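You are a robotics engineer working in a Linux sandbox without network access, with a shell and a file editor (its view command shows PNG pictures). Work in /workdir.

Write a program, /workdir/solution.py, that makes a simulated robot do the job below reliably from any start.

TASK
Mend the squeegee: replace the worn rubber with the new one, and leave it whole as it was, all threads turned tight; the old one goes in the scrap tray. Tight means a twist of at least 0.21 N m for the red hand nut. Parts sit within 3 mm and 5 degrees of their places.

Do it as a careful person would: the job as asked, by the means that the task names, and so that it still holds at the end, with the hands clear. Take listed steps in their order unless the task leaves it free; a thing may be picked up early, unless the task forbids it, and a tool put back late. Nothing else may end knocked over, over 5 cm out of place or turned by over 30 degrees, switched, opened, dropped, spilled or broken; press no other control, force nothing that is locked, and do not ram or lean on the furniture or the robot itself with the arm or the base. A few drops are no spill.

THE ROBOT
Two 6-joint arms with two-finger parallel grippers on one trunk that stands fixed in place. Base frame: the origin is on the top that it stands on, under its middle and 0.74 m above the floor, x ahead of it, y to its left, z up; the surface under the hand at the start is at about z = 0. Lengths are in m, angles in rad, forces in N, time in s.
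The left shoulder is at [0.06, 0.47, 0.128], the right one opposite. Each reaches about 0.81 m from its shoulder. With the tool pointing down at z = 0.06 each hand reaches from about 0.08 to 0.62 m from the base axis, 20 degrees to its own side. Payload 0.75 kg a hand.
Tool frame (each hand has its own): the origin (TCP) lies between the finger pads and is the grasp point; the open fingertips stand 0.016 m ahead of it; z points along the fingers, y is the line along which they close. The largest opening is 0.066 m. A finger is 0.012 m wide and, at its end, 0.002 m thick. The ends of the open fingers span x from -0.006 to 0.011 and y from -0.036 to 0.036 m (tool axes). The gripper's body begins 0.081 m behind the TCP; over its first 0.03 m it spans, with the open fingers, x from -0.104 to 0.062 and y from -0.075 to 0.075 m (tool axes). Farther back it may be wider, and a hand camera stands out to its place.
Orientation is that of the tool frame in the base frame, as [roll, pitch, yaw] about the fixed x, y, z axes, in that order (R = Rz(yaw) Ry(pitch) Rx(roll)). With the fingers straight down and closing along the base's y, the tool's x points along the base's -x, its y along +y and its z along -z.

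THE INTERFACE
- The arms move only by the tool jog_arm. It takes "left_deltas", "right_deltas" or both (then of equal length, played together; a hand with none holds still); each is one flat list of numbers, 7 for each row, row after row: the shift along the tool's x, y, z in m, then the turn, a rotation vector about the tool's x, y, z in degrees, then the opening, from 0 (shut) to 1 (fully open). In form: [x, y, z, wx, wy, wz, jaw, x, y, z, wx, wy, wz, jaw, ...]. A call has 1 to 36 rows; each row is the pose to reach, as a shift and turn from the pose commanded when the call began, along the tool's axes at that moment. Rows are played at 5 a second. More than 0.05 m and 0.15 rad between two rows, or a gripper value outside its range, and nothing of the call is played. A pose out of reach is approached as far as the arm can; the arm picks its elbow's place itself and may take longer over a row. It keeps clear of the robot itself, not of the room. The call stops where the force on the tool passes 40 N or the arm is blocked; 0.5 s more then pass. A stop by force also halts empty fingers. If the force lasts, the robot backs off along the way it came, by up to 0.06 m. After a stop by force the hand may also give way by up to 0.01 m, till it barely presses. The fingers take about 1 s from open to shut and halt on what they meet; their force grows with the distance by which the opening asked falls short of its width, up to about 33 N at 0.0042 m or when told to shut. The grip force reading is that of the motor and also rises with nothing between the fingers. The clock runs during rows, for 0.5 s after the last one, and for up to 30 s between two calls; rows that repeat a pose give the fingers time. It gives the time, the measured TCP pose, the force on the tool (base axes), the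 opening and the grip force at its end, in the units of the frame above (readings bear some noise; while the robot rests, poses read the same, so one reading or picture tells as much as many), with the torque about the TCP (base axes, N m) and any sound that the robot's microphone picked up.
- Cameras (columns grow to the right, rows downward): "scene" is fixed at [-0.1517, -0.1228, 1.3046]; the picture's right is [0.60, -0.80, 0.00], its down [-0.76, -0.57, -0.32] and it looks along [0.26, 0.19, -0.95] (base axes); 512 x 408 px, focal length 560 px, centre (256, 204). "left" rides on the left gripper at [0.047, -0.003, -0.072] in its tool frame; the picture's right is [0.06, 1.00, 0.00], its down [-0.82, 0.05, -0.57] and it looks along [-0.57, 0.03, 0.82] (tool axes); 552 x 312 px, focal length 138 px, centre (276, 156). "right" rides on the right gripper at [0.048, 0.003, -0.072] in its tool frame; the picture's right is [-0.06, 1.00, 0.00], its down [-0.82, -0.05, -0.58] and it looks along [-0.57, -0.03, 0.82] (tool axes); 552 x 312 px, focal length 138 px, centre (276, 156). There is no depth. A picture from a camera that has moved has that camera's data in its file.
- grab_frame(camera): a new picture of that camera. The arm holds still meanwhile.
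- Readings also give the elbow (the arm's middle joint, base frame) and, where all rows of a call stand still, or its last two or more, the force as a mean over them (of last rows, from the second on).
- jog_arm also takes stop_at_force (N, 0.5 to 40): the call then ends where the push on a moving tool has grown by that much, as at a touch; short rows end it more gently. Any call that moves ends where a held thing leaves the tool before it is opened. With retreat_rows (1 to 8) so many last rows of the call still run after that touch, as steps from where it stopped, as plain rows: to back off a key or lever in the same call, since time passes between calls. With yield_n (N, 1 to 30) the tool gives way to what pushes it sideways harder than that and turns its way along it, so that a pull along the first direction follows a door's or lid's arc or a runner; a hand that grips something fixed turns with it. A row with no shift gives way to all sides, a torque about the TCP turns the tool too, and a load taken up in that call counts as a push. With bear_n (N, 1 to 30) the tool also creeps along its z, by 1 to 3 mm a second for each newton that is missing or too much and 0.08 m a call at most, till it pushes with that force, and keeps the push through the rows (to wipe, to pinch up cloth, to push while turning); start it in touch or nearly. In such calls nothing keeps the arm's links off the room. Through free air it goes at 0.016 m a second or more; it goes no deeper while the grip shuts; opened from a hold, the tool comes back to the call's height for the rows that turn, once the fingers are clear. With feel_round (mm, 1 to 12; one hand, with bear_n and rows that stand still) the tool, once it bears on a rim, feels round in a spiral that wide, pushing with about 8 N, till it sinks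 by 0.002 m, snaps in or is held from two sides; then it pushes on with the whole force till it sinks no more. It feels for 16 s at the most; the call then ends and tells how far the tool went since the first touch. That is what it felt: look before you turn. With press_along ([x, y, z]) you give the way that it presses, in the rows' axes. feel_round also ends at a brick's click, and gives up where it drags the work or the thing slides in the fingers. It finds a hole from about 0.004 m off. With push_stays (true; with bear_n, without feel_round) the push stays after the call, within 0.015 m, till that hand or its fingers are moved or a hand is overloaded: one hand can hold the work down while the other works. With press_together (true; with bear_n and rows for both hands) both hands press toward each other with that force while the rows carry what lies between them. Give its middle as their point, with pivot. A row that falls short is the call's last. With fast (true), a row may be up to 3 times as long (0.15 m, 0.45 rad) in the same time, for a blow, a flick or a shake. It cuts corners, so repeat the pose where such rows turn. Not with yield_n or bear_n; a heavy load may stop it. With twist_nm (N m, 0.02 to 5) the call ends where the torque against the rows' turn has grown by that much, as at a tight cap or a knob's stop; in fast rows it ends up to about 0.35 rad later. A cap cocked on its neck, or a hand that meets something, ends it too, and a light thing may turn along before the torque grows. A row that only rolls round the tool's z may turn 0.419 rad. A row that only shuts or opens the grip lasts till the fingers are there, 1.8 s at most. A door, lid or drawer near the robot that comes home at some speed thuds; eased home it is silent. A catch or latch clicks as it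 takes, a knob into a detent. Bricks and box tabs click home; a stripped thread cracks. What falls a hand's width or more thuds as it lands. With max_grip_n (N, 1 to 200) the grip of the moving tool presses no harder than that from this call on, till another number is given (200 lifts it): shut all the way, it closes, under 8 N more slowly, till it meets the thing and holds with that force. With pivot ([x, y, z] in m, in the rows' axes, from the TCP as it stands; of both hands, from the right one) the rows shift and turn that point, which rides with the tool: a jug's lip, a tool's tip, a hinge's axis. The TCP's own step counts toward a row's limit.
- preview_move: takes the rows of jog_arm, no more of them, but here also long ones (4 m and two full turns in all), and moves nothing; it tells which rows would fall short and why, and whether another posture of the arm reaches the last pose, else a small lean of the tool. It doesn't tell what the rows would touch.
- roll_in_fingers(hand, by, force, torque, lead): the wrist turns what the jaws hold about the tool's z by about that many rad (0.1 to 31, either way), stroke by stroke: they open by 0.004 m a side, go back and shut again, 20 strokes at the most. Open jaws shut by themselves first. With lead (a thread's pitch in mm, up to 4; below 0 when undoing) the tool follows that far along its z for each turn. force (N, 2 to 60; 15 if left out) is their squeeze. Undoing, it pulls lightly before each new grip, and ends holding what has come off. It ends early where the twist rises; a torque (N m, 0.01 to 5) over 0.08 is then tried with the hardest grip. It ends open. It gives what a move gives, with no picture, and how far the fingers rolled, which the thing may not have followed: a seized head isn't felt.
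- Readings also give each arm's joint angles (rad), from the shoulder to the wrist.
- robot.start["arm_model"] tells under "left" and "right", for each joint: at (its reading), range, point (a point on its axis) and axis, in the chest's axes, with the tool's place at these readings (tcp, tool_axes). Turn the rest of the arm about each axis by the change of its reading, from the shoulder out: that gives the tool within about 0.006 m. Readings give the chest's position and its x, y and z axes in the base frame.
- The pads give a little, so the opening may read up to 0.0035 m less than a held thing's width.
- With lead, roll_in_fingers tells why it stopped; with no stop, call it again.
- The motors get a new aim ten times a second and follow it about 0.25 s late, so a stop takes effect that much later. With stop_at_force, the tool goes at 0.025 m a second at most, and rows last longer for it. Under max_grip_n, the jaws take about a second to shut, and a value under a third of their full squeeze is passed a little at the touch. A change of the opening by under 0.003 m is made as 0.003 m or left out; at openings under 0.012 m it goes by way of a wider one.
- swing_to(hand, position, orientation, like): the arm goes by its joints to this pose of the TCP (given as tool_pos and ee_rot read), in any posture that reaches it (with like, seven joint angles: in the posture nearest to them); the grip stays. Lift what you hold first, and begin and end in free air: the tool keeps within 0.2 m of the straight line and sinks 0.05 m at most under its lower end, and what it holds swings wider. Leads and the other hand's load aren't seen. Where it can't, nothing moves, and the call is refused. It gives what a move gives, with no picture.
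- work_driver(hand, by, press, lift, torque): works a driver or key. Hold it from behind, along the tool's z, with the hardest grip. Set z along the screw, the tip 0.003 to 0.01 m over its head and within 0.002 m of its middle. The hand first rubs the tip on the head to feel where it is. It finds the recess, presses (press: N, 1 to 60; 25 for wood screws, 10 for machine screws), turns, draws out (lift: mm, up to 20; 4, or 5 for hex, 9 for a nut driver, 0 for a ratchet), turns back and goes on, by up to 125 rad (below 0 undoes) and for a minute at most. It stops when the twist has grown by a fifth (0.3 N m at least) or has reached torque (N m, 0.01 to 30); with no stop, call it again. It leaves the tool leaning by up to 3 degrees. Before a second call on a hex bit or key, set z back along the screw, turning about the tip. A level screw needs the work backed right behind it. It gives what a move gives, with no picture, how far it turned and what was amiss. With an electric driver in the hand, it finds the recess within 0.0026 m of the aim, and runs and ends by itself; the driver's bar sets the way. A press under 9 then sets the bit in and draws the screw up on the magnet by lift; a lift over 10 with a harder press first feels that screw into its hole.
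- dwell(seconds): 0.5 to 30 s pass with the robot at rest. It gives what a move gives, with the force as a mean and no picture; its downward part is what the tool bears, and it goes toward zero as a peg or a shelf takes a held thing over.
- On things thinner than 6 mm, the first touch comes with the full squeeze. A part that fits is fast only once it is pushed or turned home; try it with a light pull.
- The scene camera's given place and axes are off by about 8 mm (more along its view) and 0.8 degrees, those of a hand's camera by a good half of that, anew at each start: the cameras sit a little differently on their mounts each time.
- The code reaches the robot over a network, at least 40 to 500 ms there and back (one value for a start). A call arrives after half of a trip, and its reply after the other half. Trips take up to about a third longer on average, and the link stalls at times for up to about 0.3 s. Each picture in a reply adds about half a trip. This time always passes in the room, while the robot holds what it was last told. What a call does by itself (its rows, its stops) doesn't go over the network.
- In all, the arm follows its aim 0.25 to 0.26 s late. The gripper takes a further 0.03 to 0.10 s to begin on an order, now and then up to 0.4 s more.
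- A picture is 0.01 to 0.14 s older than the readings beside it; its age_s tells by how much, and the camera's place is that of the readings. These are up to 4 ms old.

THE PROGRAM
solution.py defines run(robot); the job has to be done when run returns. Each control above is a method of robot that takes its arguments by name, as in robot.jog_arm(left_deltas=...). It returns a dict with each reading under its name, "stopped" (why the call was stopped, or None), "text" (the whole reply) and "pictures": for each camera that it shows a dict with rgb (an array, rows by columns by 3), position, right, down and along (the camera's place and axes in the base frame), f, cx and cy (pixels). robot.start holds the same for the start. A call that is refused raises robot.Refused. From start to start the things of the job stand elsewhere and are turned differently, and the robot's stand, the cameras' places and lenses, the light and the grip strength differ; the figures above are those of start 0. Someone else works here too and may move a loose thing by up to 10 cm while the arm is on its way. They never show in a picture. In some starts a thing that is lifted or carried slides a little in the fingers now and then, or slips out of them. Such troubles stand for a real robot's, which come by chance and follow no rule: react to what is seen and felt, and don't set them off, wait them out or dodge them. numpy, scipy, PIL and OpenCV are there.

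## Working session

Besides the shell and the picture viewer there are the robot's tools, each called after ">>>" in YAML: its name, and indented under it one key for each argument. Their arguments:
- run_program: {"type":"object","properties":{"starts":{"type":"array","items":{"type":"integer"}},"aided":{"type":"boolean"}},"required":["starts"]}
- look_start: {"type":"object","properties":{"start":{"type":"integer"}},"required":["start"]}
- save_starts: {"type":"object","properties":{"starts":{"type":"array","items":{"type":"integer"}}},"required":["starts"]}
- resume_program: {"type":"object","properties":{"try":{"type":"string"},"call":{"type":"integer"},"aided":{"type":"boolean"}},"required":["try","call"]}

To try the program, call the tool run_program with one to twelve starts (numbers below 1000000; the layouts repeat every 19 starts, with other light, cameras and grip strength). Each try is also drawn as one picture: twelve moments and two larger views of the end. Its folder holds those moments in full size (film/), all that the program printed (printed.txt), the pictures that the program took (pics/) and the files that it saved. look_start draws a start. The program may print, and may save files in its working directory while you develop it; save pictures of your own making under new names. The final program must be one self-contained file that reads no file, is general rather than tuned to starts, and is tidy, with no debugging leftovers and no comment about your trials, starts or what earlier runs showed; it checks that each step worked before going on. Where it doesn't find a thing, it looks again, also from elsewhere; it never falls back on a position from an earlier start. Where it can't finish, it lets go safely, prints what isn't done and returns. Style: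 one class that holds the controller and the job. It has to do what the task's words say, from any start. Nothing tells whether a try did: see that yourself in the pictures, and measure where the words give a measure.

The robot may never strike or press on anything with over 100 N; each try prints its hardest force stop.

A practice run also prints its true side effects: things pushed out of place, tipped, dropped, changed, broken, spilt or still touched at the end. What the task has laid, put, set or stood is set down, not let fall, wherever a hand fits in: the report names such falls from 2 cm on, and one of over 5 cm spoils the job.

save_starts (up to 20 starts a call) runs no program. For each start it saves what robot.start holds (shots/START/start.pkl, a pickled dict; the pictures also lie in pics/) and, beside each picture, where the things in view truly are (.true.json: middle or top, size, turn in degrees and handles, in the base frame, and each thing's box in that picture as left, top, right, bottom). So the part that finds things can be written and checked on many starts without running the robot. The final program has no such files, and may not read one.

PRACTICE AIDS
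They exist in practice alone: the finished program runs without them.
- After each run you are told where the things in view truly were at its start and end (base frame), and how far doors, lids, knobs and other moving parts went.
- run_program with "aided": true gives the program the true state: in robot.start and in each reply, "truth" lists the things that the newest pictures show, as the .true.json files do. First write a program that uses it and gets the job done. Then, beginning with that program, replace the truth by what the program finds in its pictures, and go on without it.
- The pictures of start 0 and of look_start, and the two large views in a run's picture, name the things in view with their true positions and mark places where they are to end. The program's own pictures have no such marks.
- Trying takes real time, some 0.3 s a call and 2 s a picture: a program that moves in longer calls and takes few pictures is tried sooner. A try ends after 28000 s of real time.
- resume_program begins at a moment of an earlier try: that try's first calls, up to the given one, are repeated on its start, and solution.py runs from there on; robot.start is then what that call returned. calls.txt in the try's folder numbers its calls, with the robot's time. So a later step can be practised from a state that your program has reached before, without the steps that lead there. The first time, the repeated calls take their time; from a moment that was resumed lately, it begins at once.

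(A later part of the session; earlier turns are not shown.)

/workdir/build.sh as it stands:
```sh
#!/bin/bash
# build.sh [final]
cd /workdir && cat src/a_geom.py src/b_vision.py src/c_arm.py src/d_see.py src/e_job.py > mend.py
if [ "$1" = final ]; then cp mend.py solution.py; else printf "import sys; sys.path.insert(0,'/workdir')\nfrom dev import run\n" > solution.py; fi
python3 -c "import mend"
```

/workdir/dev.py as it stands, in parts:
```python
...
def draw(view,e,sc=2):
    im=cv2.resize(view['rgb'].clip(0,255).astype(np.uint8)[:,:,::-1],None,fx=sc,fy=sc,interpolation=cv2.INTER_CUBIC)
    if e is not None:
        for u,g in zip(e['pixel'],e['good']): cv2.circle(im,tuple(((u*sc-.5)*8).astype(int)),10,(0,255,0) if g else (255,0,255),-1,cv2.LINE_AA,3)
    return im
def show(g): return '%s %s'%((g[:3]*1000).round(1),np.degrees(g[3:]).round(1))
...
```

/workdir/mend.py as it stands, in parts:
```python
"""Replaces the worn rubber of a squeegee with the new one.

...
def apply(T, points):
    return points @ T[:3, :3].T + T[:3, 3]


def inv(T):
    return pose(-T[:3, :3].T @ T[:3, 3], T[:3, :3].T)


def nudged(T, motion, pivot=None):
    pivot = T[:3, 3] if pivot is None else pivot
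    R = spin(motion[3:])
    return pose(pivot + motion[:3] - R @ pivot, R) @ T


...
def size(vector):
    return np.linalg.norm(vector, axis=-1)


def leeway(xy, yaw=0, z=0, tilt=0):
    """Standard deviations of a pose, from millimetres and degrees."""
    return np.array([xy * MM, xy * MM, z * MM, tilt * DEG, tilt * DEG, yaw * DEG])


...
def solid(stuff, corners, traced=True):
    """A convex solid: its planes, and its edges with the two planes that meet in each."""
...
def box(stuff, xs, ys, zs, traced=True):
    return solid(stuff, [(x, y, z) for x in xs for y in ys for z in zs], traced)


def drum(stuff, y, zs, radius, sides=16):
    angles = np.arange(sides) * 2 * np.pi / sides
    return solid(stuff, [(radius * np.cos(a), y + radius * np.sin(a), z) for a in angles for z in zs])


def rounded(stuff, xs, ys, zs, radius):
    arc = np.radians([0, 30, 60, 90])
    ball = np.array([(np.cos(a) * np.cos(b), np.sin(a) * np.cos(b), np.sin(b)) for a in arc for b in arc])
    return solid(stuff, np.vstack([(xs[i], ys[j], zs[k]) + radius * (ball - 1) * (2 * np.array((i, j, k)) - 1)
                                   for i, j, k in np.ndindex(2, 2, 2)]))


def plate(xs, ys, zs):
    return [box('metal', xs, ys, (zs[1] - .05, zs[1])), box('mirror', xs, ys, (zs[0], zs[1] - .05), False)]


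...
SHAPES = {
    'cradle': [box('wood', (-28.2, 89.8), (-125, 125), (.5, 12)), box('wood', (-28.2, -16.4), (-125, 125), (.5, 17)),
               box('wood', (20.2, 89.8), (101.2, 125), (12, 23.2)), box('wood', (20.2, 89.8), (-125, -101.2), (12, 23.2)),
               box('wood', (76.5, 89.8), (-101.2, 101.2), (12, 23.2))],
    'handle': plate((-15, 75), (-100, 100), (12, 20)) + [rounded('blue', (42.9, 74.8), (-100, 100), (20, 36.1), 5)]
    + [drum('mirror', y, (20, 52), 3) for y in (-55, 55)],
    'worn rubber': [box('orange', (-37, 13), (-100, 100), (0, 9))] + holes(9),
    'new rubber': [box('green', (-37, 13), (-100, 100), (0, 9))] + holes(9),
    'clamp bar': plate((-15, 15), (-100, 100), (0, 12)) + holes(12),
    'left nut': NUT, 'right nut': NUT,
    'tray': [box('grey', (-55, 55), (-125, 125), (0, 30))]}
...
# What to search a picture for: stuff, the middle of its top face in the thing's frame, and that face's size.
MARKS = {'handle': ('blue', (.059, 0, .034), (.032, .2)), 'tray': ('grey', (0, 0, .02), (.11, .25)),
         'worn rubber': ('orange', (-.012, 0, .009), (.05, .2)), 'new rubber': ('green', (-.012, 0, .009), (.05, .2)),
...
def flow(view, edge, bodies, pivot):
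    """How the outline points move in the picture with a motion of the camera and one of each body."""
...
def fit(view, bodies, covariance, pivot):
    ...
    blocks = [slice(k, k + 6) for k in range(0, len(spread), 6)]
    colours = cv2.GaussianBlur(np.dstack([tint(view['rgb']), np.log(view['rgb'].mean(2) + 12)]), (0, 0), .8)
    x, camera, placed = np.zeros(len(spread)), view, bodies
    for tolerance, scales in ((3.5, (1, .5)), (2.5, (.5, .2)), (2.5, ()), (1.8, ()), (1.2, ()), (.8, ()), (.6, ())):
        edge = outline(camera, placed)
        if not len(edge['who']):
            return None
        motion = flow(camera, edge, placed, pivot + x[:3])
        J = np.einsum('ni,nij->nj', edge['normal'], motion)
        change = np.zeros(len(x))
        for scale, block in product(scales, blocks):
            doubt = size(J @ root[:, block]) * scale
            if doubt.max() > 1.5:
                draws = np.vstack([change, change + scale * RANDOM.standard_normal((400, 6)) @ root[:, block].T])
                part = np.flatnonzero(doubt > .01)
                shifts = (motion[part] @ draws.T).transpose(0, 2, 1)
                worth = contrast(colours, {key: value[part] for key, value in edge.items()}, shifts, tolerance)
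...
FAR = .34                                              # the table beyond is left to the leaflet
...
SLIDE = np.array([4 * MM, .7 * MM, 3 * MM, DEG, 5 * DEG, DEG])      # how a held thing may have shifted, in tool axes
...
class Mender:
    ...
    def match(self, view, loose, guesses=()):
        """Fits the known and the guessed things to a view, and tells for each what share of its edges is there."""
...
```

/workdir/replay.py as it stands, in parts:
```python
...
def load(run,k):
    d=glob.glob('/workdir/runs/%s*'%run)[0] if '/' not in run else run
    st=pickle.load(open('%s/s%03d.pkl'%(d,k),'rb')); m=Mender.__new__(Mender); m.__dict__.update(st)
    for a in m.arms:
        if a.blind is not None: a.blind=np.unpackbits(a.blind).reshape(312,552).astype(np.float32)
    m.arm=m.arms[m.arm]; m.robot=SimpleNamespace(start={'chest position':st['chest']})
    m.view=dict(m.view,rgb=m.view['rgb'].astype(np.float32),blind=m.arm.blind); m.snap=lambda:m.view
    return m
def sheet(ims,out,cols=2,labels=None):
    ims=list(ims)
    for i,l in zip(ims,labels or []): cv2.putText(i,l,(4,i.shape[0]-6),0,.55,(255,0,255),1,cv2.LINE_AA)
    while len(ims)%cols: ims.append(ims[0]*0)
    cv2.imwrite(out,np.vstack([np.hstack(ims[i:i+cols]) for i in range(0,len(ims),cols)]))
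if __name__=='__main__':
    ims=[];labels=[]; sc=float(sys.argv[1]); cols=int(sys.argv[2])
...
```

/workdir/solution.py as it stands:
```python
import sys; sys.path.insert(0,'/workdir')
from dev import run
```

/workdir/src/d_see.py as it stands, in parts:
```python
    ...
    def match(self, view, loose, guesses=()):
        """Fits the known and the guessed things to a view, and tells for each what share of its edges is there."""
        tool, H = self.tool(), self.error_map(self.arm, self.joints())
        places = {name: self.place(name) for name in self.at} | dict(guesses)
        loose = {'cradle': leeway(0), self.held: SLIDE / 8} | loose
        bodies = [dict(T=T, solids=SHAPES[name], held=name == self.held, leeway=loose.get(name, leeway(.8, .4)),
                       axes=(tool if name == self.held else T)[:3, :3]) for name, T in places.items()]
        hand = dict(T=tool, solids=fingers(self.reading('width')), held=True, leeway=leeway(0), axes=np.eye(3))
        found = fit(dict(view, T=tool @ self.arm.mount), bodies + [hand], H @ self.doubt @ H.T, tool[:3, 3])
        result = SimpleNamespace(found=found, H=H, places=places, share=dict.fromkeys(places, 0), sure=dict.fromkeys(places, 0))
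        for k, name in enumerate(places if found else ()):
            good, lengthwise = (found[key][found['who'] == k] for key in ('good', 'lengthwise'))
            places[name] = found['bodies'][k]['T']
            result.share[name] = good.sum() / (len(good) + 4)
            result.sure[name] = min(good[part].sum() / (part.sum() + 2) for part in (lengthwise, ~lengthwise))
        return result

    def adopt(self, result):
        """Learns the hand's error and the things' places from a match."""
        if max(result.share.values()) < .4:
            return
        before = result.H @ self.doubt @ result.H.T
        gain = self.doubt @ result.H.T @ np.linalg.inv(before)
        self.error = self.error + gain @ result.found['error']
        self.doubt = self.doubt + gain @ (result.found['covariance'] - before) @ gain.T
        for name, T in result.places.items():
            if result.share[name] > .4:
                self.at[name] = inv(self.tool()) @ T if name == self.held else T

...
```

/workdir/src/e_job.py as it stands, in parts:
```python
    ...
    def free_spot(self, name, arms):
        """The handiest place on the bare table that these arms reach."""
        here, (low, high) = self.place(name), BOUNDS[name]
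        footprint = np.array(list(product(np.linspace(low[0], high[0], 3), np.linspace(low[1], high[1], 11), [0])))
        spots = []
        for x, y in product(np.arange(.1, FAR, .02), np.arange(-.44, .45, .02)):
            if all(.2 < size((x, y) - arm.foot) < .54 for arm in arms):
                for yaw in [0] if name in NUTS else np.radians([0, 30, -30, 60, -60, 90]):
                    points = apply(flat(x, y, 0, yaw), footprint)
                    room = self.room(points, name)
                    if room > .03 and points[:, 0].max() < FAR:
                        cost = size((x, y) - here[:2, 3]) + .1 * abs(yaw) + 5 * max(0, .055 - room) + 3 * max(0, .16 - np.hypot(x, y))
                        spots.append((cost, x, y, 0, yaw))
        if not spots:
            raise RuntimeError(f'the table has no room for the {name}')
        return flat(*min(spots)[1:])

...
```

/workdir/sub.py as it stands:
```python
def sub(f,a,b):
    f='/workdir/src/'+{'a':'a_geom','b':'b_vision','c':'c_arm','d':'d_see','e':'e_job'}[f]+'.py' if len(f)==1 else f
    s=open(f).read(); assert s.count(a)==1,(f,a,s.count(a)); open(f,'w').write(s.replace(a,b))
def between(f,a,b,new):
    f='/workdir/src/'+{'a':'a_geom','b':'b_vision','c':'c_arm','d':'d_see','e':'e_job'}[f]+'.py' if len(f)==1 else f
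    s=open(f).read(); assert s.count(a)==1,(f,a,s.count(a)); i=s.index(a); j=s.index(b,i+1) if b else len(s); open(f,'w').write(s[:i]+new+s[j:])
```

View /workdir/tmp/v.png

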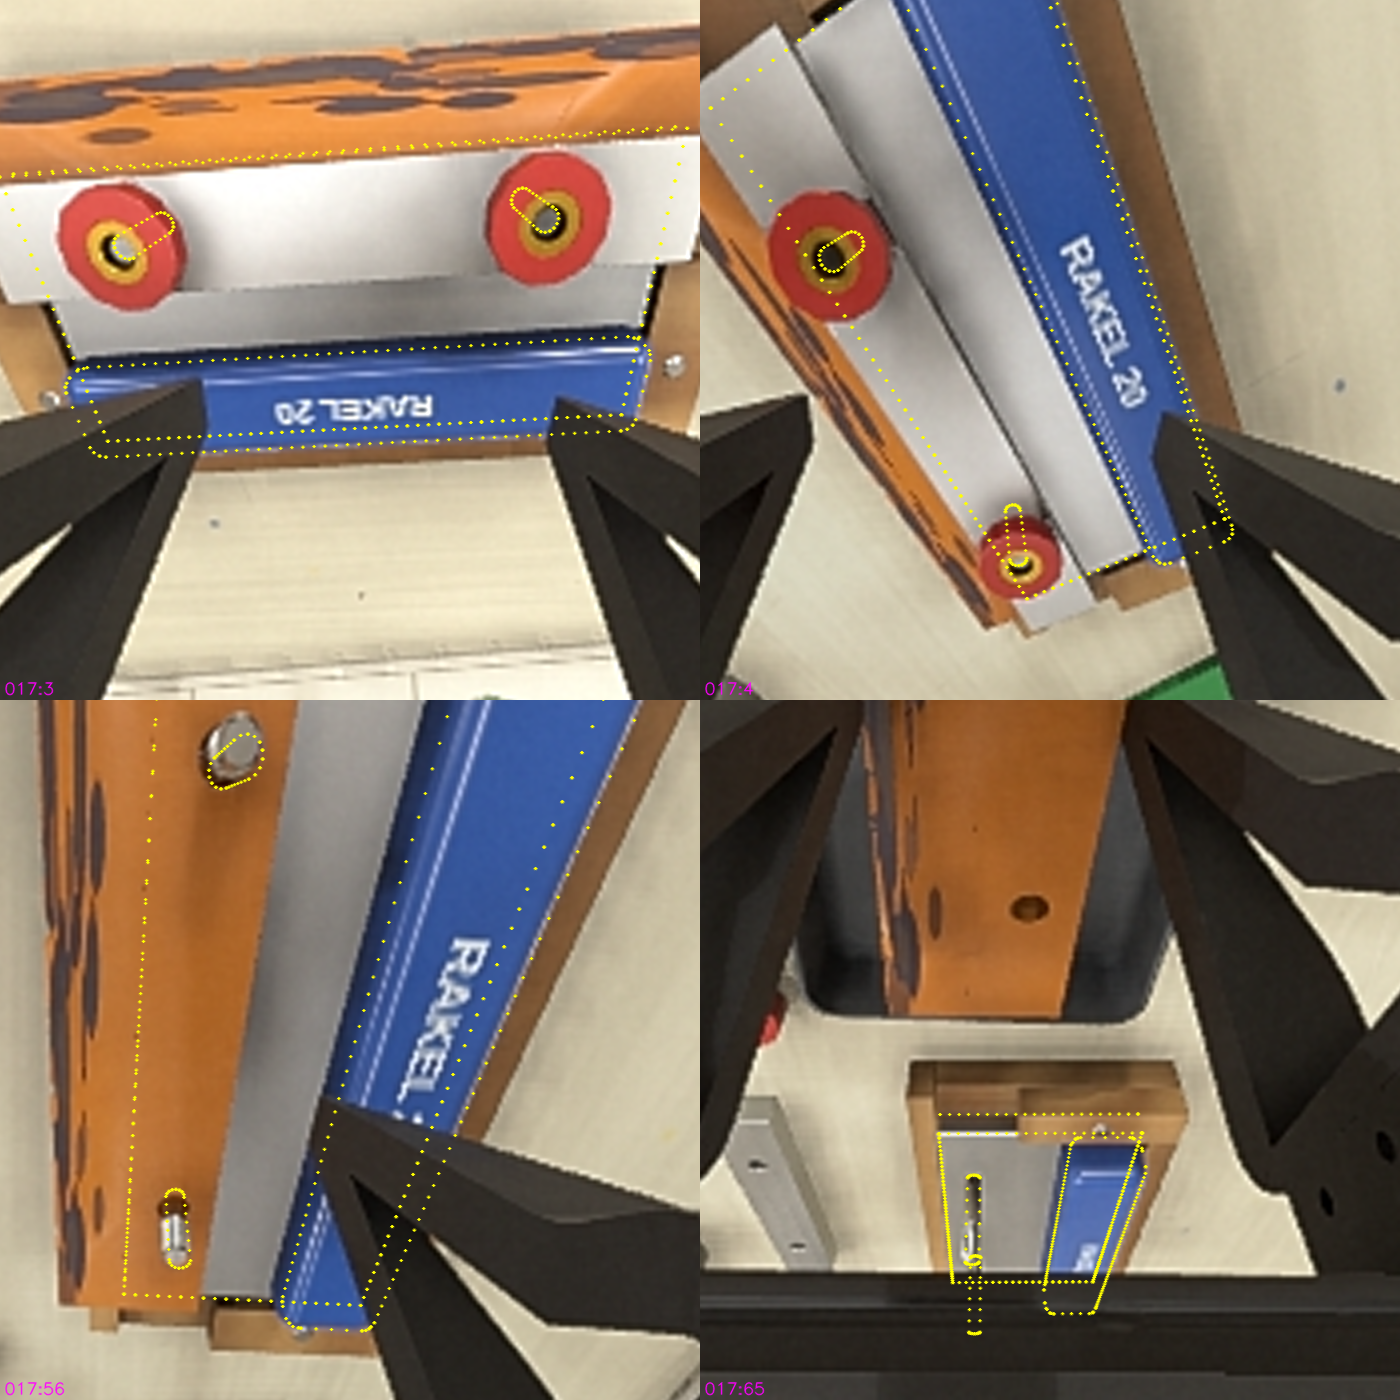

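```bash
cd /workdir && cat > tmp/bundle.py <<'EOF'
import sys; sys.path.insert(0,'/workdir')
from replay import *
import mend
def ridge(stuff,xs,ys,zs,radius):
    arc=np.radians([0,30,60,90]); ball=np.array([(np.cos(a)*np.cos(b),np.sin(a)*np.cos(b),np.sin(b)) for a in arc for b in arc])
    top=np.vstack([(xs[i],ys[j],zs[1])+radius*(ball-1)*(2*i-1,2*j-1,1) for i,j in np.ndindex(2,2)])
    return solid(stuff,np.vstack([top,top*(1,1,0)+(0,0,zs[0])]))
P=dict(bx0=43,bx1=75,bz=36.1,by=100,br=5,px0=-15,py=100,pz=20,sr=3.5,sz=52,cx0=-28.2,cx1=89.8,cy=125,cz0=.5,cz1=12,lx=-16.4,lz=17,wx=20.2,wy=101.2,wz=23.2,wb=76.5,
       rx0=-37,rx1=13,ry=100,rz=9,hr=5,ax=15,ay=100,az=12,ahr=5,nr=14.7,nz0=6,nz1=16,nb=7.5)
def shapes(P):
    p=SimpleNamespace(**P); H=lambda top,r:[drum('hole',y,(top-.01,top+.05),r) for y in(-55,55)]
    nut=[drum('red',0,(p.nz0,p.nz1),p.nr,24),drum('brass',0,(0,p.nz1+.05),p.nb)]
    return {'cradle':[box('wood',(p.cx0,p.cx1),(-p.cy,p.cy),(p.cz0,p.cz1)),box('wood',(p.cx0,p.lx),(-p.cy,p.cy),(p.cz0,p.lz)),box('wood',(p.wx,p.cx1),(p.wy,p.cy),(p.cz1,p.wz)),box('wood',(p.wx,p.cx1),(-p.cy,-p.wy),(p.cz1,p.wz)),box('wood',(p.wb,p.cx1),(-p.wy,p.wy),(p.cz1,p.wz))],
     'handle':plate((p.px0,75),(-p.py,p.py),(12,p.pz))+[ridge('blue',(p.bx0,p.bx1),(-p.by,p.by),(p.pz,p.bz),p.br)]+[drum('mirror',y,(20,p.sz),p.sr) for y in(-55,55)],
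     'worn rubber':[box('orange',(p.rx0,p.rx1),(-p.ry,p.ry),(0,p.rz))]+H(p.rz,p.hr),'new rubber':[box('green',(p.rx0,p.rx1),(-p.ry,p.ry),(0,p.rz))]+H(p.rz,p.hr),
     'clamp bar':plate((-p.ax,p.ax),(-p.ay,p.ay),(0,p.az))+H(p.az,p.ahr),'left nut':nut,'right nut':nut}
def sdf(solids,q,k):  # signed distance like value of solid k
    return (q@solids[k]['planes'][:,:3].T+solids[k]['planes'][:,3])
def verts(solids): return [s['edges'] for s in solids]
def run(views,free,iters=3):
    ms=[load(r,k) for r,k in views]
    for it in range(iters):
        S=shapes(P); SHAPES.update(S); D={n:shapes(P|{n:P[n]+.003}) for n in free}
        A=np.eye(len(free))/2**2; b=np.zeros(len(free)); tot=[]
        for m in ms:
            m.at['handle']=m.at['cradle'].copy(); r=m.match(m.view,{'handle':leeway(.7,.4)}|({m.held:SLIDE/4} if m.held else {})); f=r.found; names=list(r.places)
            tool=m.tool(); cam=dict(m.view,T=nudged(tool@m.arm.mount,f['error'],tool[:3,3]))
            J=np.einsum('ni,nij->nj',f['normal'],flow(cam,f,f['bodies'],tool[:3,3])); G=np.zeros((len(J),len(free)))
            for k,n in enumerate(names):
                if n not in S: continue
                sel=np.flatnonzero(f['who']==k)
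                if not len(sel): continue
                q=apply(inv(f['bodies'][k]['T']),f['point'][sel]); E=np.vstack(verts(S[n])); a,w=E[:,0],E[:,1]-E[:,0]
                t=np.clip(np.einsum('nej,ej->ne',q[:,None]-a,w)/(w*w).sum(1),0,1); e=size(q[:,None]-a-t[...,None]*w).argmin(1); t=t[np.arange(len(q)),e]
                own=np.repeat(np.arange(len(S[n])),[len(v) for v in verts(S[n])])[e]
                for j,name in enumerate(free):
                    d=np.zeros((len(q),3))
                    for o in set(own):
                        V0,V1=S[n][o]['edges'].reshape(-1,3),D[name][n][o]['edges'].reshape(-1,3); i=own==o
                        mv=lambda x:(lambda x0:V1[size(x0[:,None]-V1).argmin(1)]-x0)(x)
                        d[i]=(mv(E[e[i],0])*(1-t[i,None])+mv(E[e[i],1])*t[i,None])/.003
                    G[sel,j]=-(J[sel,6+6*k:9+6*k]*0).sum(1)+(J[sel,6+6*k:9+6*k]*(d@f['bodies'][k]['T'][:3,:3].T)).sum(1)
            w=(abs(f['off'])<1.5)*(f['good']+.2)/(1+(f['off']/.6)**2)**2/.5**2
            sd=np.r_[[.01]*3,[.03]*3,np.concatenate([np.maximum(b_['leeway'],1e-7) for b_ in f['bodies']])]
            Hn=J.T*w@J+np.diag(1/sd**2); K=G.T*w@J@np.linalg.inv(Hn)
            A+=G.T*w@G-K@(J.T*w@G); b+=G.T@(w*f['off'])-K@(J.T@(w*f['off'])); tot.append([r.share.get(n,0) for n in('cradle','handle')])
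        x=np.linalg.solve(A,b); sd=np.sqrt(np.diag(np.linalg.inv(A)))
        for n,v in zip(free,x): P[n]+=v
        print(it,np.mean(tot,0).round(3).tolist(),' '.join('%s %.2f(%.2f)'%(n,P[n],s) for n,s in zip(free,sd)),flush=True)
if __name__=='__main__':
    views=[('017',k) for k in list(range(2,15))+[30,31,32,33,48,49,50,51,52,53,56,57,58,59,60,61,66,67,68,71,72,73,74,75,76,79,80]]+[('016',k) for k in range(3,10)]
    run(views,[n for n in P if n not in('cy','cz1','pz','rz','az')])
EOF
OMP_NUM_THREADS=1 python3 tmp/bundle.py
```

```text
0 [0.924, 0.724] bx0 42.95(0.07) bx1 74.83(0.10) bz 36.39(0.14) by 100.07(0.10) br 4.97(0.19) px0 -14.77(0.10) py 99.99(0.07) sr 3.49(0.02) sz 51.90(0.11) cx0 -28.07(0.09) cx1 89.74(0.09) cz0 0.49(0.20) lx -16.23(0.16) lz 16.98(0.11) wx 20.25(0.12) wy 101.28(0.16) wz 23.52(0.09) wb 76.25(0.17) rx0 -36.86(0.05) rx1 12.91(0.04) ry 99.99(0.07) hr 4.99(0.02) ax 14.97(0.02) ay 100.03(0.07) ahr 4.95(0.02) nr 14.69(0.03) nz0 6.14(0.17) nz1 16.00(0.15) nb 7.50(0.04)
1 [0.921, 0.729] bx0 42.91(0.07) bx1 74.74(0.10) bz 36.51(0.14) by 100.13(0.09) br 4.92(0.17) px0 -14.65(0.10) py 99.97(0.07) sr 3.49(0.02) sz 51.82(0.10) cx0 -28.00(0.09) cx1 89.75(0.09) cz0 0.56(0.19) lx -16.09(0.17) lz 16.95(0.11) wx 20.24(0.12) wy 101.22(0.14) wz 23.61(0.09) wb 76.43(0.34) rx0 -36.80(0.05) rx1 12.86(0.04) ry 99.97(0.07) hr 4.98(0.02) ax 14.96(0.02) ay 100.03(0.07) ahr 4.92(0.02) nr 14.68(0.03) nz0 6.22(0.17) nz1 16.03(0.15) nb 7.50(0.04)
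2 [0.923, 0.738] bx0 42.82(0.07) bx1 74.67(0.10) bz 36.54(0.14) by 100.20(0.10) br 4.89(0.17) px0 -14.64(0.10) py 99.95(0.07) sr 3.46(0.02) sz 51.76(0.11) cx0 -27.95(0.09) cx1 89.77(0.09) cz0 0.61(0.17) lx -16.00(0.17) lz 16.93(0.11) wx 20.26(0.12) wy 101.24(0.11) wz 23.67(0.08) wb 76.32(0.18) rx0 -36.81(0.05) rx1 12.81(0.04) ry 99.93(0.07) hr 4.97(0.02) ax 14.96(0.02) ay 100.00(0.07) ahr 4.91(0.02) nr 14.68(0.03) nz0 6.27(0.17) nz1 16.06(0.15) nb 7.51(0.04)
```

```bash
cd /workdir && cat > tmp/t4.py <<'EOF'
import sys; sys.path.insert(0,'/workdir/tmp')
from bundle import *
from collections import defaultdict
SHAPES.update(shapes(P))
views=[('017',k) for k in list(range(2,15))+[30,31,32,33,48,49,50,51,52,53,56,57,58,59,60,61,66,67,68,71,72,73,74,75,76,79,80]]
st=defaultdict(list); ims=[]
for r_,k in views:
    m=load(r_,k); m.at['handle']=m.at['cradle'].copy(); r=m.match(m.view,{'handle':leeway(.7,.4)}|({m.held:SLIDE/4} if m.held else {})); f=r.found; names=list(r.places); h=names.index('handle'); sel=f['who']==h
    q=apply(inv(r.places['handle']),f['point'][sel])*1000
    for p,g,o,l,sd,n,d in zip(q,f['good'][sel],f['off'][sel],f['lengthwise'][sel],f['sides'][sel],f['normal'][sel],f['distance'][sel]):
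        st[(round(p[0]),round(p[2]),tuple(sorted(STUFFS[s] for s in sd))) if l and abs(p[0])>6 else ('stud' if abs(p[0])<6 and abs(p[1])<70 else 'end',tuple(sorted(STUFFS[s] for s in sd)))].append((g,o))
    print(k,round(r.share['handle'],2),show(gap(inv(r.places['cradle'])@r.places['handle'],np.eye(4))))
    if k in(3,56,76,80): ims.append(draw(m.view,f,2)[:400,300:1000].copy())
sheet(ims,'/workdir/tmp/v.png',2)
for k,v in sorted(st.items(),key=lambda kv:-len(kv[1]))[:25]: v=np.array(v); print(k,len(v),v[:,0].mean().round(2),np.median(abs(v[:,1])).round(2))
EOF
OMP_NUM_THREADS=1 python3 tmp/t4.py
```

```text
2 0.74 [-0.8  0.1 -0. ] [ 0. -0.  0.]
3 0.6 [-0.1  0.1 -0. ] [-0.  0.  0.]
4 0.95 [-0.5 -0.1 -0. ] [ 0.  -0.   0.2]
5 0.77 [-0.3 -0.  -0. ] [ 0. -0. -0.]
6 0.93 [-0.7 -0.  -0. ] [ 0.   0.  -0.1]
7 0.89 [-0.5  0.1 -0. ] [-0.  -0.  -0.1]
8 0.57 [-0.4  0.1 -0. ] [ 0.   0.  -0.1]
9 0.76 [-0.1 -0.  -0. ] [ 0. -0.  0.]
10 0.81 [-0.2  0.1 -0. ] [ 0. -0.  0.]
11 0.78 [-0. -0.  0.] [ 0. -0. -0.]
12 0.71 [-0.4  0.1 -0. ] [-0.   0.   0.2]
13 0.6 [-1.2  0.3  0. ] [ 0. -0.  0.]
14 0.68 [ 0.2 -0.   0. ] [ 0. -0. -0.]
30 0.8 [-0.6  0.7 -0. ] [-0.  0.  0.]
31 0.82 [-0.5  0.6 -0. ] [-0.  -0.   0.1]
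32 0.65 [-0.7 -0.  -0. ] [ 0.   0.  -0.3]
33 0.84 [-1.2  0.5 -0. ] [ 0.   0.  -0.1]
48 0.7 [-1.3  0.5 -0. ] [0. 0. 0.]
49 0.77 [-1.1  0.4 -0. ] [-0.  0.  0.]
50 0.67 [-0.9  0.6 -0. ] [ 0.  0. -0.]
51 0.75 [-0.1  0.8  0. ] [0. 0. 0.]
52 0.59 [-0.7  0.6 -0. ] [-0.   0.   0.1]
53 0.51 [-0.1  0.1 -0. ] [0. 0. 0.]
56 0.82 [-1.1  0.8 -0. ] [-0.   0.   0.1]
57 0.64 [-0.9  0.9 -0. ] [-0.  0.  0.]
58 0.52 [-0.1  1.   0. ] [ 0.  -0.  -0.1]
59 0.59 [0.1 1.1 0. ] [ 0. -0.  0.]
60 0.65 [-0.1  1.1  0. ] [ 0. -0.  0.]
61 0.59 [-0.8  0.5 -0. ] [0. 0. 0.]
66 0.77 [-0.   0.1 -0. ] [ 0.   0.  -0.1]
67 0.89 [-0.4  0.6  0. ] [-0.  -0.  -0.2]
68 0.92 [-0.4  0.4  0. ] [-0.  -0.  -0.2]
71 0.54 [-0.9  0.1 -0. ] [0. 0. 0.]
72 0.52 [0.4 0.1 0. ] [ 0. -0. -0.]
73 0.68 [-0.6  0.1 -0. ] [-0.   0.   0.1]
74 0.86 [-0.4  0.1 -0. ] [-0.   0.   0.2]
75 0.85 [-1.3 -0.3 -0. ] [-0.   0.   0.1]
76 0.32 [-0.1  0.2 -0. ] [-0. -0.  0.]
79 0.84 [-0.8  0.1 -0. ] [-0.   0.   0.1]
80 0.62 [-0.8  0.  -0. ] [-0.   0.   0.1]
(43, 20, ('blue', 'metal')) 1349 0.44 0.96
(74, 34, ('blue', 'wood')) 924 0.97 0.07
('end', ('blue', 'wood')) 229 0.87 0.22
('end', ('metal', 'wood')) 224 0.86 0.36
(75, 31, ('blue', 'wood')) 222 1.0 0.16
('stud', ('metal', 'mirror')) 193 0.85 0.5
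('stud', ('mirror', 'orange')) 170 0.84 0.46
(43, 31, ('blue', 'metal')) 96 0.61 0.9
(-15, 20, ('metal', 'wood')) 87 1.0 0.09
('stud', ('green', 'mirror')) 59 0.9 0.49
(73, 35, ('blue', 'wood')) 58 1.0 0.14
('stud', ('hole', 'mirror')) 52 0.71 0.61
('end', ('metal', 'mirror')) 52 1.0 0.04
(72, 35, ('blue', 'wood')) 36 0.89 0.24
(72, 35, ('blue', 'table')) 14 0.0 2.0
(45, 34, ('blue', 'wood')) 13 0.92 0.39
(73, 34, ('blue', 'wood')) 10 1.0 0.34
('end', ('blue', 'metal')) 10 0.8 0.49
(44, 20, ('blue', 'metal')) 6 1.0 0.64
(43, 31, ('blue', 'wood')) 5 1.0 0.68
(44, 31, ('blue', 'wood')) 4 0.5 0.87
(45, 31, ('blue', 'wood')) 2 1.0 0.68
(74, 31, ('blue', 'wood')) 2 1.0 0.4
('stud', ('mirror', 'wood')) 2 1.0 0.62
(73, 31, ('blue', 'wood')) 1 1.0 0.3
```

View /workdir/tmp/v.png

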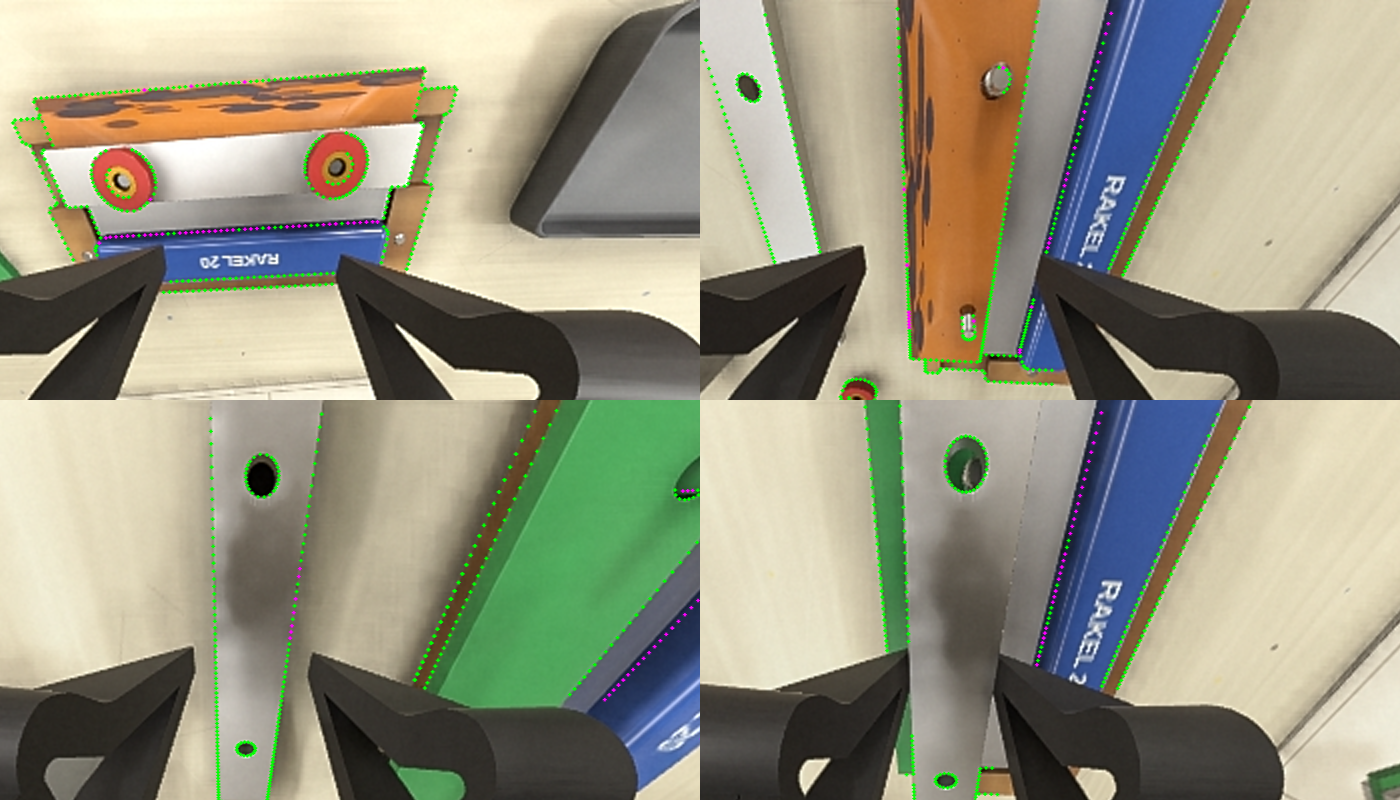

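```bash
cd /workdir && cat > tmp/t4.py <<'EOF'
import sys; sys.path.insert(0,'/workdir/tmp')
from bundle import *
from collections import defaultdict
views=[('017',k) for k in list(range(2,15))+[30,32,48,50,52,56,57,58,60,66,67,68,71,73,75,76,80]]
ms=[load(*v) for v in views]
for bx0 in (40,41,42,43):
  SHAPES.update(shapes(P|dict(bx0=bx0,bz=36.5,bx1=74.8)))
  st=defaultdict(list); xs=[]
  for m in ms:
    m.at['handle']=m.at['cradle'].copy(); r=m.match(m.view,{'handle':leeway(.05,.02)}|({m.held:SLIDE/4} if m.held else {})); f=r.found; names=list(r.places); h=names.index('handle'); sel=f['who']==h
    q=apply(inv(r.places['handle']),f['point'][sel])*1000
    eye=apply(inv(r.places['handle']),m.view['T'][:3,3])*1000
    for p,g,o,l,sd,n,d in zip(q,f['good'][sel],f['off'][sel],f['lengthwise'][sel],f['sides'][sel],f['normal'][sel],f['distance'][sel]):
        if l and 30<p[0]<50: st[(round(p[2]),int(np.degrees(np.arctan2(p[0]-eye[0],eye[2]-p[2]))//10*10))].append((g,o*(1 if STUFFS[sd[1]]=='blue' else -1)*d/138*1000))
  print(bx0,[(k,len(v),np.mean(v,0)[0].round(2),np.median(v,0)[1].round(1)) for k,v in sorted(st.items()) if len(v)>20])
EOF
OMP_NUM_THREADS=1 python3 tmp/t4.py | sed 's/np.float64//g'; python3 - <<'EOF'
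import sys; sys.path.insert(0,'/workdir')
from replay import *
m=load('017',80); print(m.view['rgb'][60,322:345].astype(int).T)
m=load('017',76); print(m.view['rgb'][100:130,470].astype(int).T)
EOF
```

```text
40 [((20, -10), 51, (1.0), (-0.0)), ((20, 0), 236, (0.99), (0.0)), ((20, 10), 318, (0.99), (-0.0)), ((20, 20), 237, (1.0), (-0.5)), ((20, 30), 46, (1.0), (-0.5)), ((20, 40), 52, (1.0), (0.1)), ((20, 50), 29, (1.0), (-0.0)), ((31, -10), 77, (1.0), (0.1)), ((32, -10), 78, (1.0), (0.1))]
41 [((20, 0), 248, (0.84), (-0.5)), ((20, 10), 254, (0.83), (-0.4)), ((20, 20), 331, (0.69), (-0.3)), ((20, 30), 45, (0.49), (-0.6)), ((20, 40), 52, (1.0), (-0.0)), ((20, 50), 30, (0.83), (-0.6)), ((31, -10), 55, (1.0), (-0.4)), ((32, -10), 98, (1.0), (-0.7))]
42 [((20, -10), 51, (0.84), (0.3)), ((20, 0), 249, (0.69), (-0.4)), ((20, 10), 209, (0.68), (-0.5)), ((20, 20), 374, (0.27), (-1.2)), ((20, 30), 45, (0.2), (-1.3)), ((20, 40), 52, (1.0), (-0.2)), ((20, 50), 30, (0.23), (-0.6)), ((32, -10), 100, (0.74), (-1.4))]
43 [((20, 0), 298, (0.47), (-0.4)), ((20, 10), 170, (0.52), (0.1)), ((20, 20), 376, (0.21), (-1.3)), ((20, 30), 76, (0.0), (-1.5)), ((20, 40), 52, (0.56), (-0.4)), ((20, 50), 29, (0.0), (-1.2)), ((31, -10), 77, (0.7), (0.1)), ((32, -10), 21, (0.71), (-2.4))]
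[[149 148 149 149 149 145 143 142 139 136 137 130  37  29  31  31  31  28  30  33  35  43  50]
 [144 144 145 144 144 141 139 137 135 133 135 130  41  36  41  40  40  38  42  47  51  61  67]
 [138 138 139 138 138 135 133 132 130 128 132 134  55  58  65  64  65  64  72  80  87  99 110]]
[[ 85  85  90  98 100  88  82  87  89  92  92  93  92  94  93  91  91  93  94  91  92  91  90  89  91  93  74  30  24  28]
 [168 166 166 162 147 116  94  93  93  94  94  96  94  96  96  94  94  96  96  94  94  92  91  90  93  96  79  37  34  38]
 [ 95  96 100 108 111 100  95 103 106 107 108 109 109 110 110 109 110 111 110 108 108 106 105 103 107 112  97  59  60  65]]
```

```bash
cd /workdir && sed -i 's/P=dict(bx0=43,/P=dict(bx0=40,/' tmp/bundle.py && OMP_NUM_THREADS=1 python3 tmp/bundle.py
```

```text
0 [0.926, 0.916] bx0 39.95(0.06) bx1 74.96(0.09) bz 36.75(0.13) by 99.92(0.10) br 5.66(0.20) px0 -14.86(0.10) py 99.96(0.07) sr 3.49(0.02) sz 51.93(0.10) cx0 -28.16(0.09) cx1 89.71(0.09) cz0 0.45(0.20) lx -16.25(0.17) lz 16.96(0.11) wx 20.17(0.12) wy 101.32(0.17) wz 23.50(0.09) wb 76.15(0.31) rx0 -36.84(0.05) rx1 12.91(0.04) ry 99.99(0.07) hr 4.99(0.02) ax 14.97(0.02) ay 100.03(0.07) ahr 4.95(0.02) nr 14.68(0.03) nz0 6.23(0.17) nz1 16.11(0.15) nb 7.50(0.04)
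1 [0.928, 0.928] bx0 39.86(0.06) bx1 74.83(0.08) bz 37.32(0.11) by 99.78(0.10) br 6.06(0.17) px0 -14.87(0.10) py 99.93(0.07) sr 3.48(0.02) sz 51.85(0.10) cx0 -28.13(0.09) cx1 89.70(0.09) cz0 0.41(0.20) lx -16.15(0.18) lz 16.91(0.11) wx 20.13(0.12) wy 101.42(0.17) wz 23.61(0.08) wb 76.15(2.00) rx0 -36.80(0.05) rx1 12.86(0.04) ry 99.97(0.07) hr 4.98(0.02) ax 14.96(0.02) ay 100.00(0.07) ahr 4.92(0.02) nr 14.67(0.03) nz0 6.36(0.17) nz1 16.19(0.15) nb 7.50(0.04)
2 [0.927, 0.93] bx0 39.81(0.05) bx1 74.78(0.08) bz 37.59(0.10) by 99.65(0.10) br 6.15(0.16) px0 -14.89(0.10) py 99.91(0.07) sr 3.46(0.02) sz 51.82(0.10) cx0 -28.09(0.09) cx1 89.71(0.09) cz0 0.39(0.20) lx -16.06(0.17) lz 16.88(0.11) wx 20.11(0.12) wy 101.47(0.17) wz 23.64(0.08) wb 76.37(1.02) rx0 -36.77(0.05) rx1 12.84(0.04) ry 99.96(0.07) hr 4.98(0.02) ax 14.96(0.02) ay 100.00(0.07) ahr 4.91(0.02) nr 14.66(0.03) nz0 6.46(0.17) nz1 16.28(0.15) nb 7.50(0.04)
```

```bash
cd /workdir && cat > tmp/e2.py <<'EOF'
import sys; sys.path.insert(0,'/workdir')
from sub import *
between('a','def rounded(','def plate(','''def ridge(stuff, xs, ys, zs, radius):
    """A box with its upper edges rounded."""
    arc = np.radians([0, 30, 60, 90])
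    ball = np.array([(np.cos(a) * np.cos(b), np.sin(a) * np.cos(b), np.sin(b)) for a in arc for b in arc])
    top = np.vstack([(xs[i], ys[j], zs[1]) + radius * (ball - 1) * (2 * i - 1, 2 * j - 1, 1) for i, j in np.ndindex(2, 2)])
    return solid(stuff, np.vstack([top, top * (1, 1, 0) + (0, 0, zs[0])]))


''')
between('a',"    'cradle': [box(","    'worn rubber': [box",'''    'cradle': [box('wood', (-28.1, 89.8), (-125, 125), (.5, 12)), box('wood', (-28.1, -16.2), (-125, 125), (.5, 17)),
               box('wood', (20.1, 89.8), (101.3, 125), (12, 23.6)), box('wood', (20.1, 89.8), (-125, -101.3), (12, 23.6)),
               box('wood', (76.3, 89.8), (-101.3, 101.3), (12, 23.6))],
    'handle': plate((-15, 75), (-100, 100), (12, 20)) + [ridge('blue', (40, 75), (-100, 100), (20, 37.4), 6.1)]
    + [drum('mirror', y, (20, 52), 3.5) for y in (-55, 55)],
''')
sub('a',"('blue', (.059, 0, .034), (.032, .2))","('blue', (.057, 0, .034), (.035, .2))")
sub('d',"""            if result.share[name] > .4:
                self.at[name] =""","""            if result.share[name] > (.4 if name in result.loose else .7):
                self.at[name] =""")
sub('d',"result = SimpleNamespace(found=found, H=H, places=places, share=dict.fromkeys(places, 0), sure=dict.fromkeys(places, 0))",
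"""result = SimpleNamespace(found=found, H=H, places=places, loose=loose,
                                 share=dict.fromkeys(places, 0), sure=dict.fromkeys(places, 0))""")
EOF
python3 tmp/e2.py && ./build.sh
```

```text
(no output)
```

>>> run_program:
  starts: [0]
  aided: true

```text
start 0: the program ran to its end; ended at 237 s after 117 calls; force stops 0; side effects: none; picture: runs/018_start0/film.png
truly, at the start (base frame, m): new rubber middle [0.221, -0.138, 0.005], turned -168.0 degrees; clamp bar middle [0.23, 0.1, 0.035], turned -90.0 degrees; red hand nut middle [0.23, 0.155, 0.049], turned -90.0 degrees; red hand nut middle [0.23, 0.045, 0.049], turned -90.0 degrees; worn rubber middle [0.218, 0.1, 0.025], turned -90.0 degrees; scrap tray top [0.238, 0.424, 0.004], turned -93.0 degrees; squeegee handle middle [0.26, 0.1, 0.032], turned -90.0 degrees; scrap tray middle [0.238, 0.424, 0.015], turned -93.0 degrees; leaflet middle [0.571, 0.057, 0.133], turned -86.0 degrees
truly, at the end (base frame, m): new rubber middle [0.221, -0.138, 0.005], turned -168.0 degrees; clamp bar middle [0.23, 0.1, 0.035], turned -90.0 degrees; red hand nut middle [0.142, -0.064, 0.008], turned -115.0 degrees; red hand nut middle [0.23, 0.045, 0.049], turned -90.0 degrees; worn rubber middle [0.218, 0.1, 0.025], turned -90.0 degrees; scrap tray top [0.238, 0.424, 0.004], turned -93.0 degrees; scrap tray middle [0.238, 0.424, 0.015], turned -93.0 degrees; squeegee handle middle [0.26, 0.101, 0.032], turned -90.0 degrees; yellow ink tub middle [0.65, -0.49, 0.04], turned -110.0 degrees
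TROUBLE take off right nut: the table has no room for the right nut
TROUBLE take off right nut: the table has no room for the right nut
TROUBLE take off right nut: the table has no room for the right nut
TROUBLE take off right nut: the table has no room for the right nut
TROUBLE take off right nut: the table has no room for the right nut
TROUBLE take off right nut: the table has no room for the right nut
Not done: take off right nut, take off clamp bar, scrap worn rubber, put on new rubber, put on clamp bar, put on left nut, put on right nut.
```

```bash
cd /workdir && cat > tmp/e3.py <<'EOF'
import sys; sys.path.insert(0,'/workdir')
from sub import *
sub('e',"np.arange(.1, FAR, .02), np.arange(-.44, .45, .02)","np.arange(.06, FAR, .02), np.arange(-.44, .45, .02)")
between('e',"                    if room > .03 and","        if not spots:","""                    if room > .008 and points[:, 0].max() < FAR:
                        cramped = 5 * max(0, .055 - room) + 20 * max(0, .028 - room) + 3 * max(0, .16 - np.hypot(x, y))
                        spots.append((size((x, y) - here[:2, 3]) + .1 * abs(yaw) + cramped, x, y, 0, yaw))
""")
EOF
python3 tmp/e3.py && ./build.sh
```

```text
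(no output)
```

>>> run_program:
  starts: [0,1]
  aided: true

```text
start 0: the program ran to its end; ended at 1233 s after 716 calls; force stops 0; side effects: none; picture: runs/019_start0/film.png
truly, at the start (base frame, m): new rubber middle [0.221, -0.138, 0.005], turned -168.0 degrees; clamp bar middle [0.23, 0.1, 0.035], turned -90.0 degrees; red hand nut middle [0.23, 0.155, 0.049], turned -90.0 degrees; red hand nut middle [0.23, 0.045, 0.049], turned -90.0 degrees; worn rubber middle [0.218, 0.1, 0.025], turned -90.0 degrees; scrap tray top [0.238, 0.424, 0.004], turned -93.0 degrees; squeegee handle middle [0.26, 0.1, 0.032], turned -90.0 degrees; scrap tray middle [0.238, 0.424, 0.015], turned -93.0 degrees; leaflet middle [0.571, 0.057, 0.133], turned -86.0 degrees
truly, at the end (base frame, m): new rubber middle [0.219, 0.098, 0.024], turned -89.0 degrees; clamp bar middle [0.232, 0.098, 0.035], turned -90.0 degrees; red hand nut middle [0.231, 0.154, 0.049], turned -128.0 degrees; red hand nut middle [0.231, 0.044, 0.049], turned -125.0 degrees; worn rubber middle [0.236, 0.423, 0.009], turned -92.0 degrees; scrap tray top [0.236, 0.424, 0.004], turned -93.0 degrees; scrap tray middle [0.236, 0.424, 0.015], turned -93.0 degrees; squeegee handle middle [0.261, 0.099, 0.032], turned -90.0 degrees; yellow ink tub middle [0.65, -0.49, 0.04], turned -110.0 degrees
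#595 TIGHTEN drag 0.12 twist 0.43 last 0.43 steps 2
#711 TIGHTEN drag 0.11 twist 0.38 last 0.38 steps 1
The squeegee is mended.

start 1: the program ran to its end; ended at 1624 s after 1214 calls; force stops 0; side effects: none; picture: runs/019_start1/film.png
truly, at the start (base frame, m): new rubber middle [0.157, -0.292, 0.005], turned -34.0 degrees; clamp bar middle [0.23, -0.05, 0.035], turned -90.0 degrees; red hand nut middle [0.23, 0.005, 0.049], turned -90.0 degrees; red hand nut middle [0.23, -0.105, 0.049], turned -90.0 degrees; worn rubber middle [0.218, -0.05, 0.025], turned -90.0 degrees; scrap tray top [0.243, 0.225, 0.004], turned -84.0 degrees; squeegee handle middle [0.26, -0.05, 0.032], turned -90.0 degrees; leaflet middle [0.508, -0.135, 0.133], turned -100.0 degrees; scrap tray middle [0.243, 0.225, 0.015], turned -84.0 degrees; blue ink tub middle [0.68, -0.51, 0.04], turned -78.0 degrees
truly, at the end (base frame, m): new rubber middle [0.157, -0.292, 0.005], turned -34.0 degrees; clamp bar middle [0.23, -0.052, 0.035], turned -89.0 degrees; red hand nut middle [0.127, 0.123, 0.008], turned -55.0 degrees; red hand nut middle [0.231, -0.106, 0.049], turned -68.0 degrees; worn rubber middle [0.218, -0.051, 0.025], turned -90.0 degrees; scrap tray top [0.243, 0.225, 0.004], turned -84.0 degrees; scrap tray middle [0.243, 0.225, 0.015], turned -84.0 degrees; leaflet middle [0.508, -0.135, 0.133], turned -100.0 degrees; squeegee handle middle [0.26, -0.051, 0.032], turned -90.0 degrees
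TROUBLE make room : row 1 steps farther than a row can; nothing moved
TROUBLE take off right nut: the right nut does not come off
TROUBLE take off right nut: the right nut does not come off
TROUBLE take off right nut: the right nut does not come off
TROUBLE take off right nut: the right nut does not come off
TROUBLE take off right nut: the right nut does not come off
TROUBLE take off right nut: the right nut does not come off
Not done: take off right nut, take off clamp bar, scrap worn rubber, put on new rubber, put on clamp bar, put on left nut, put on right nut.
```

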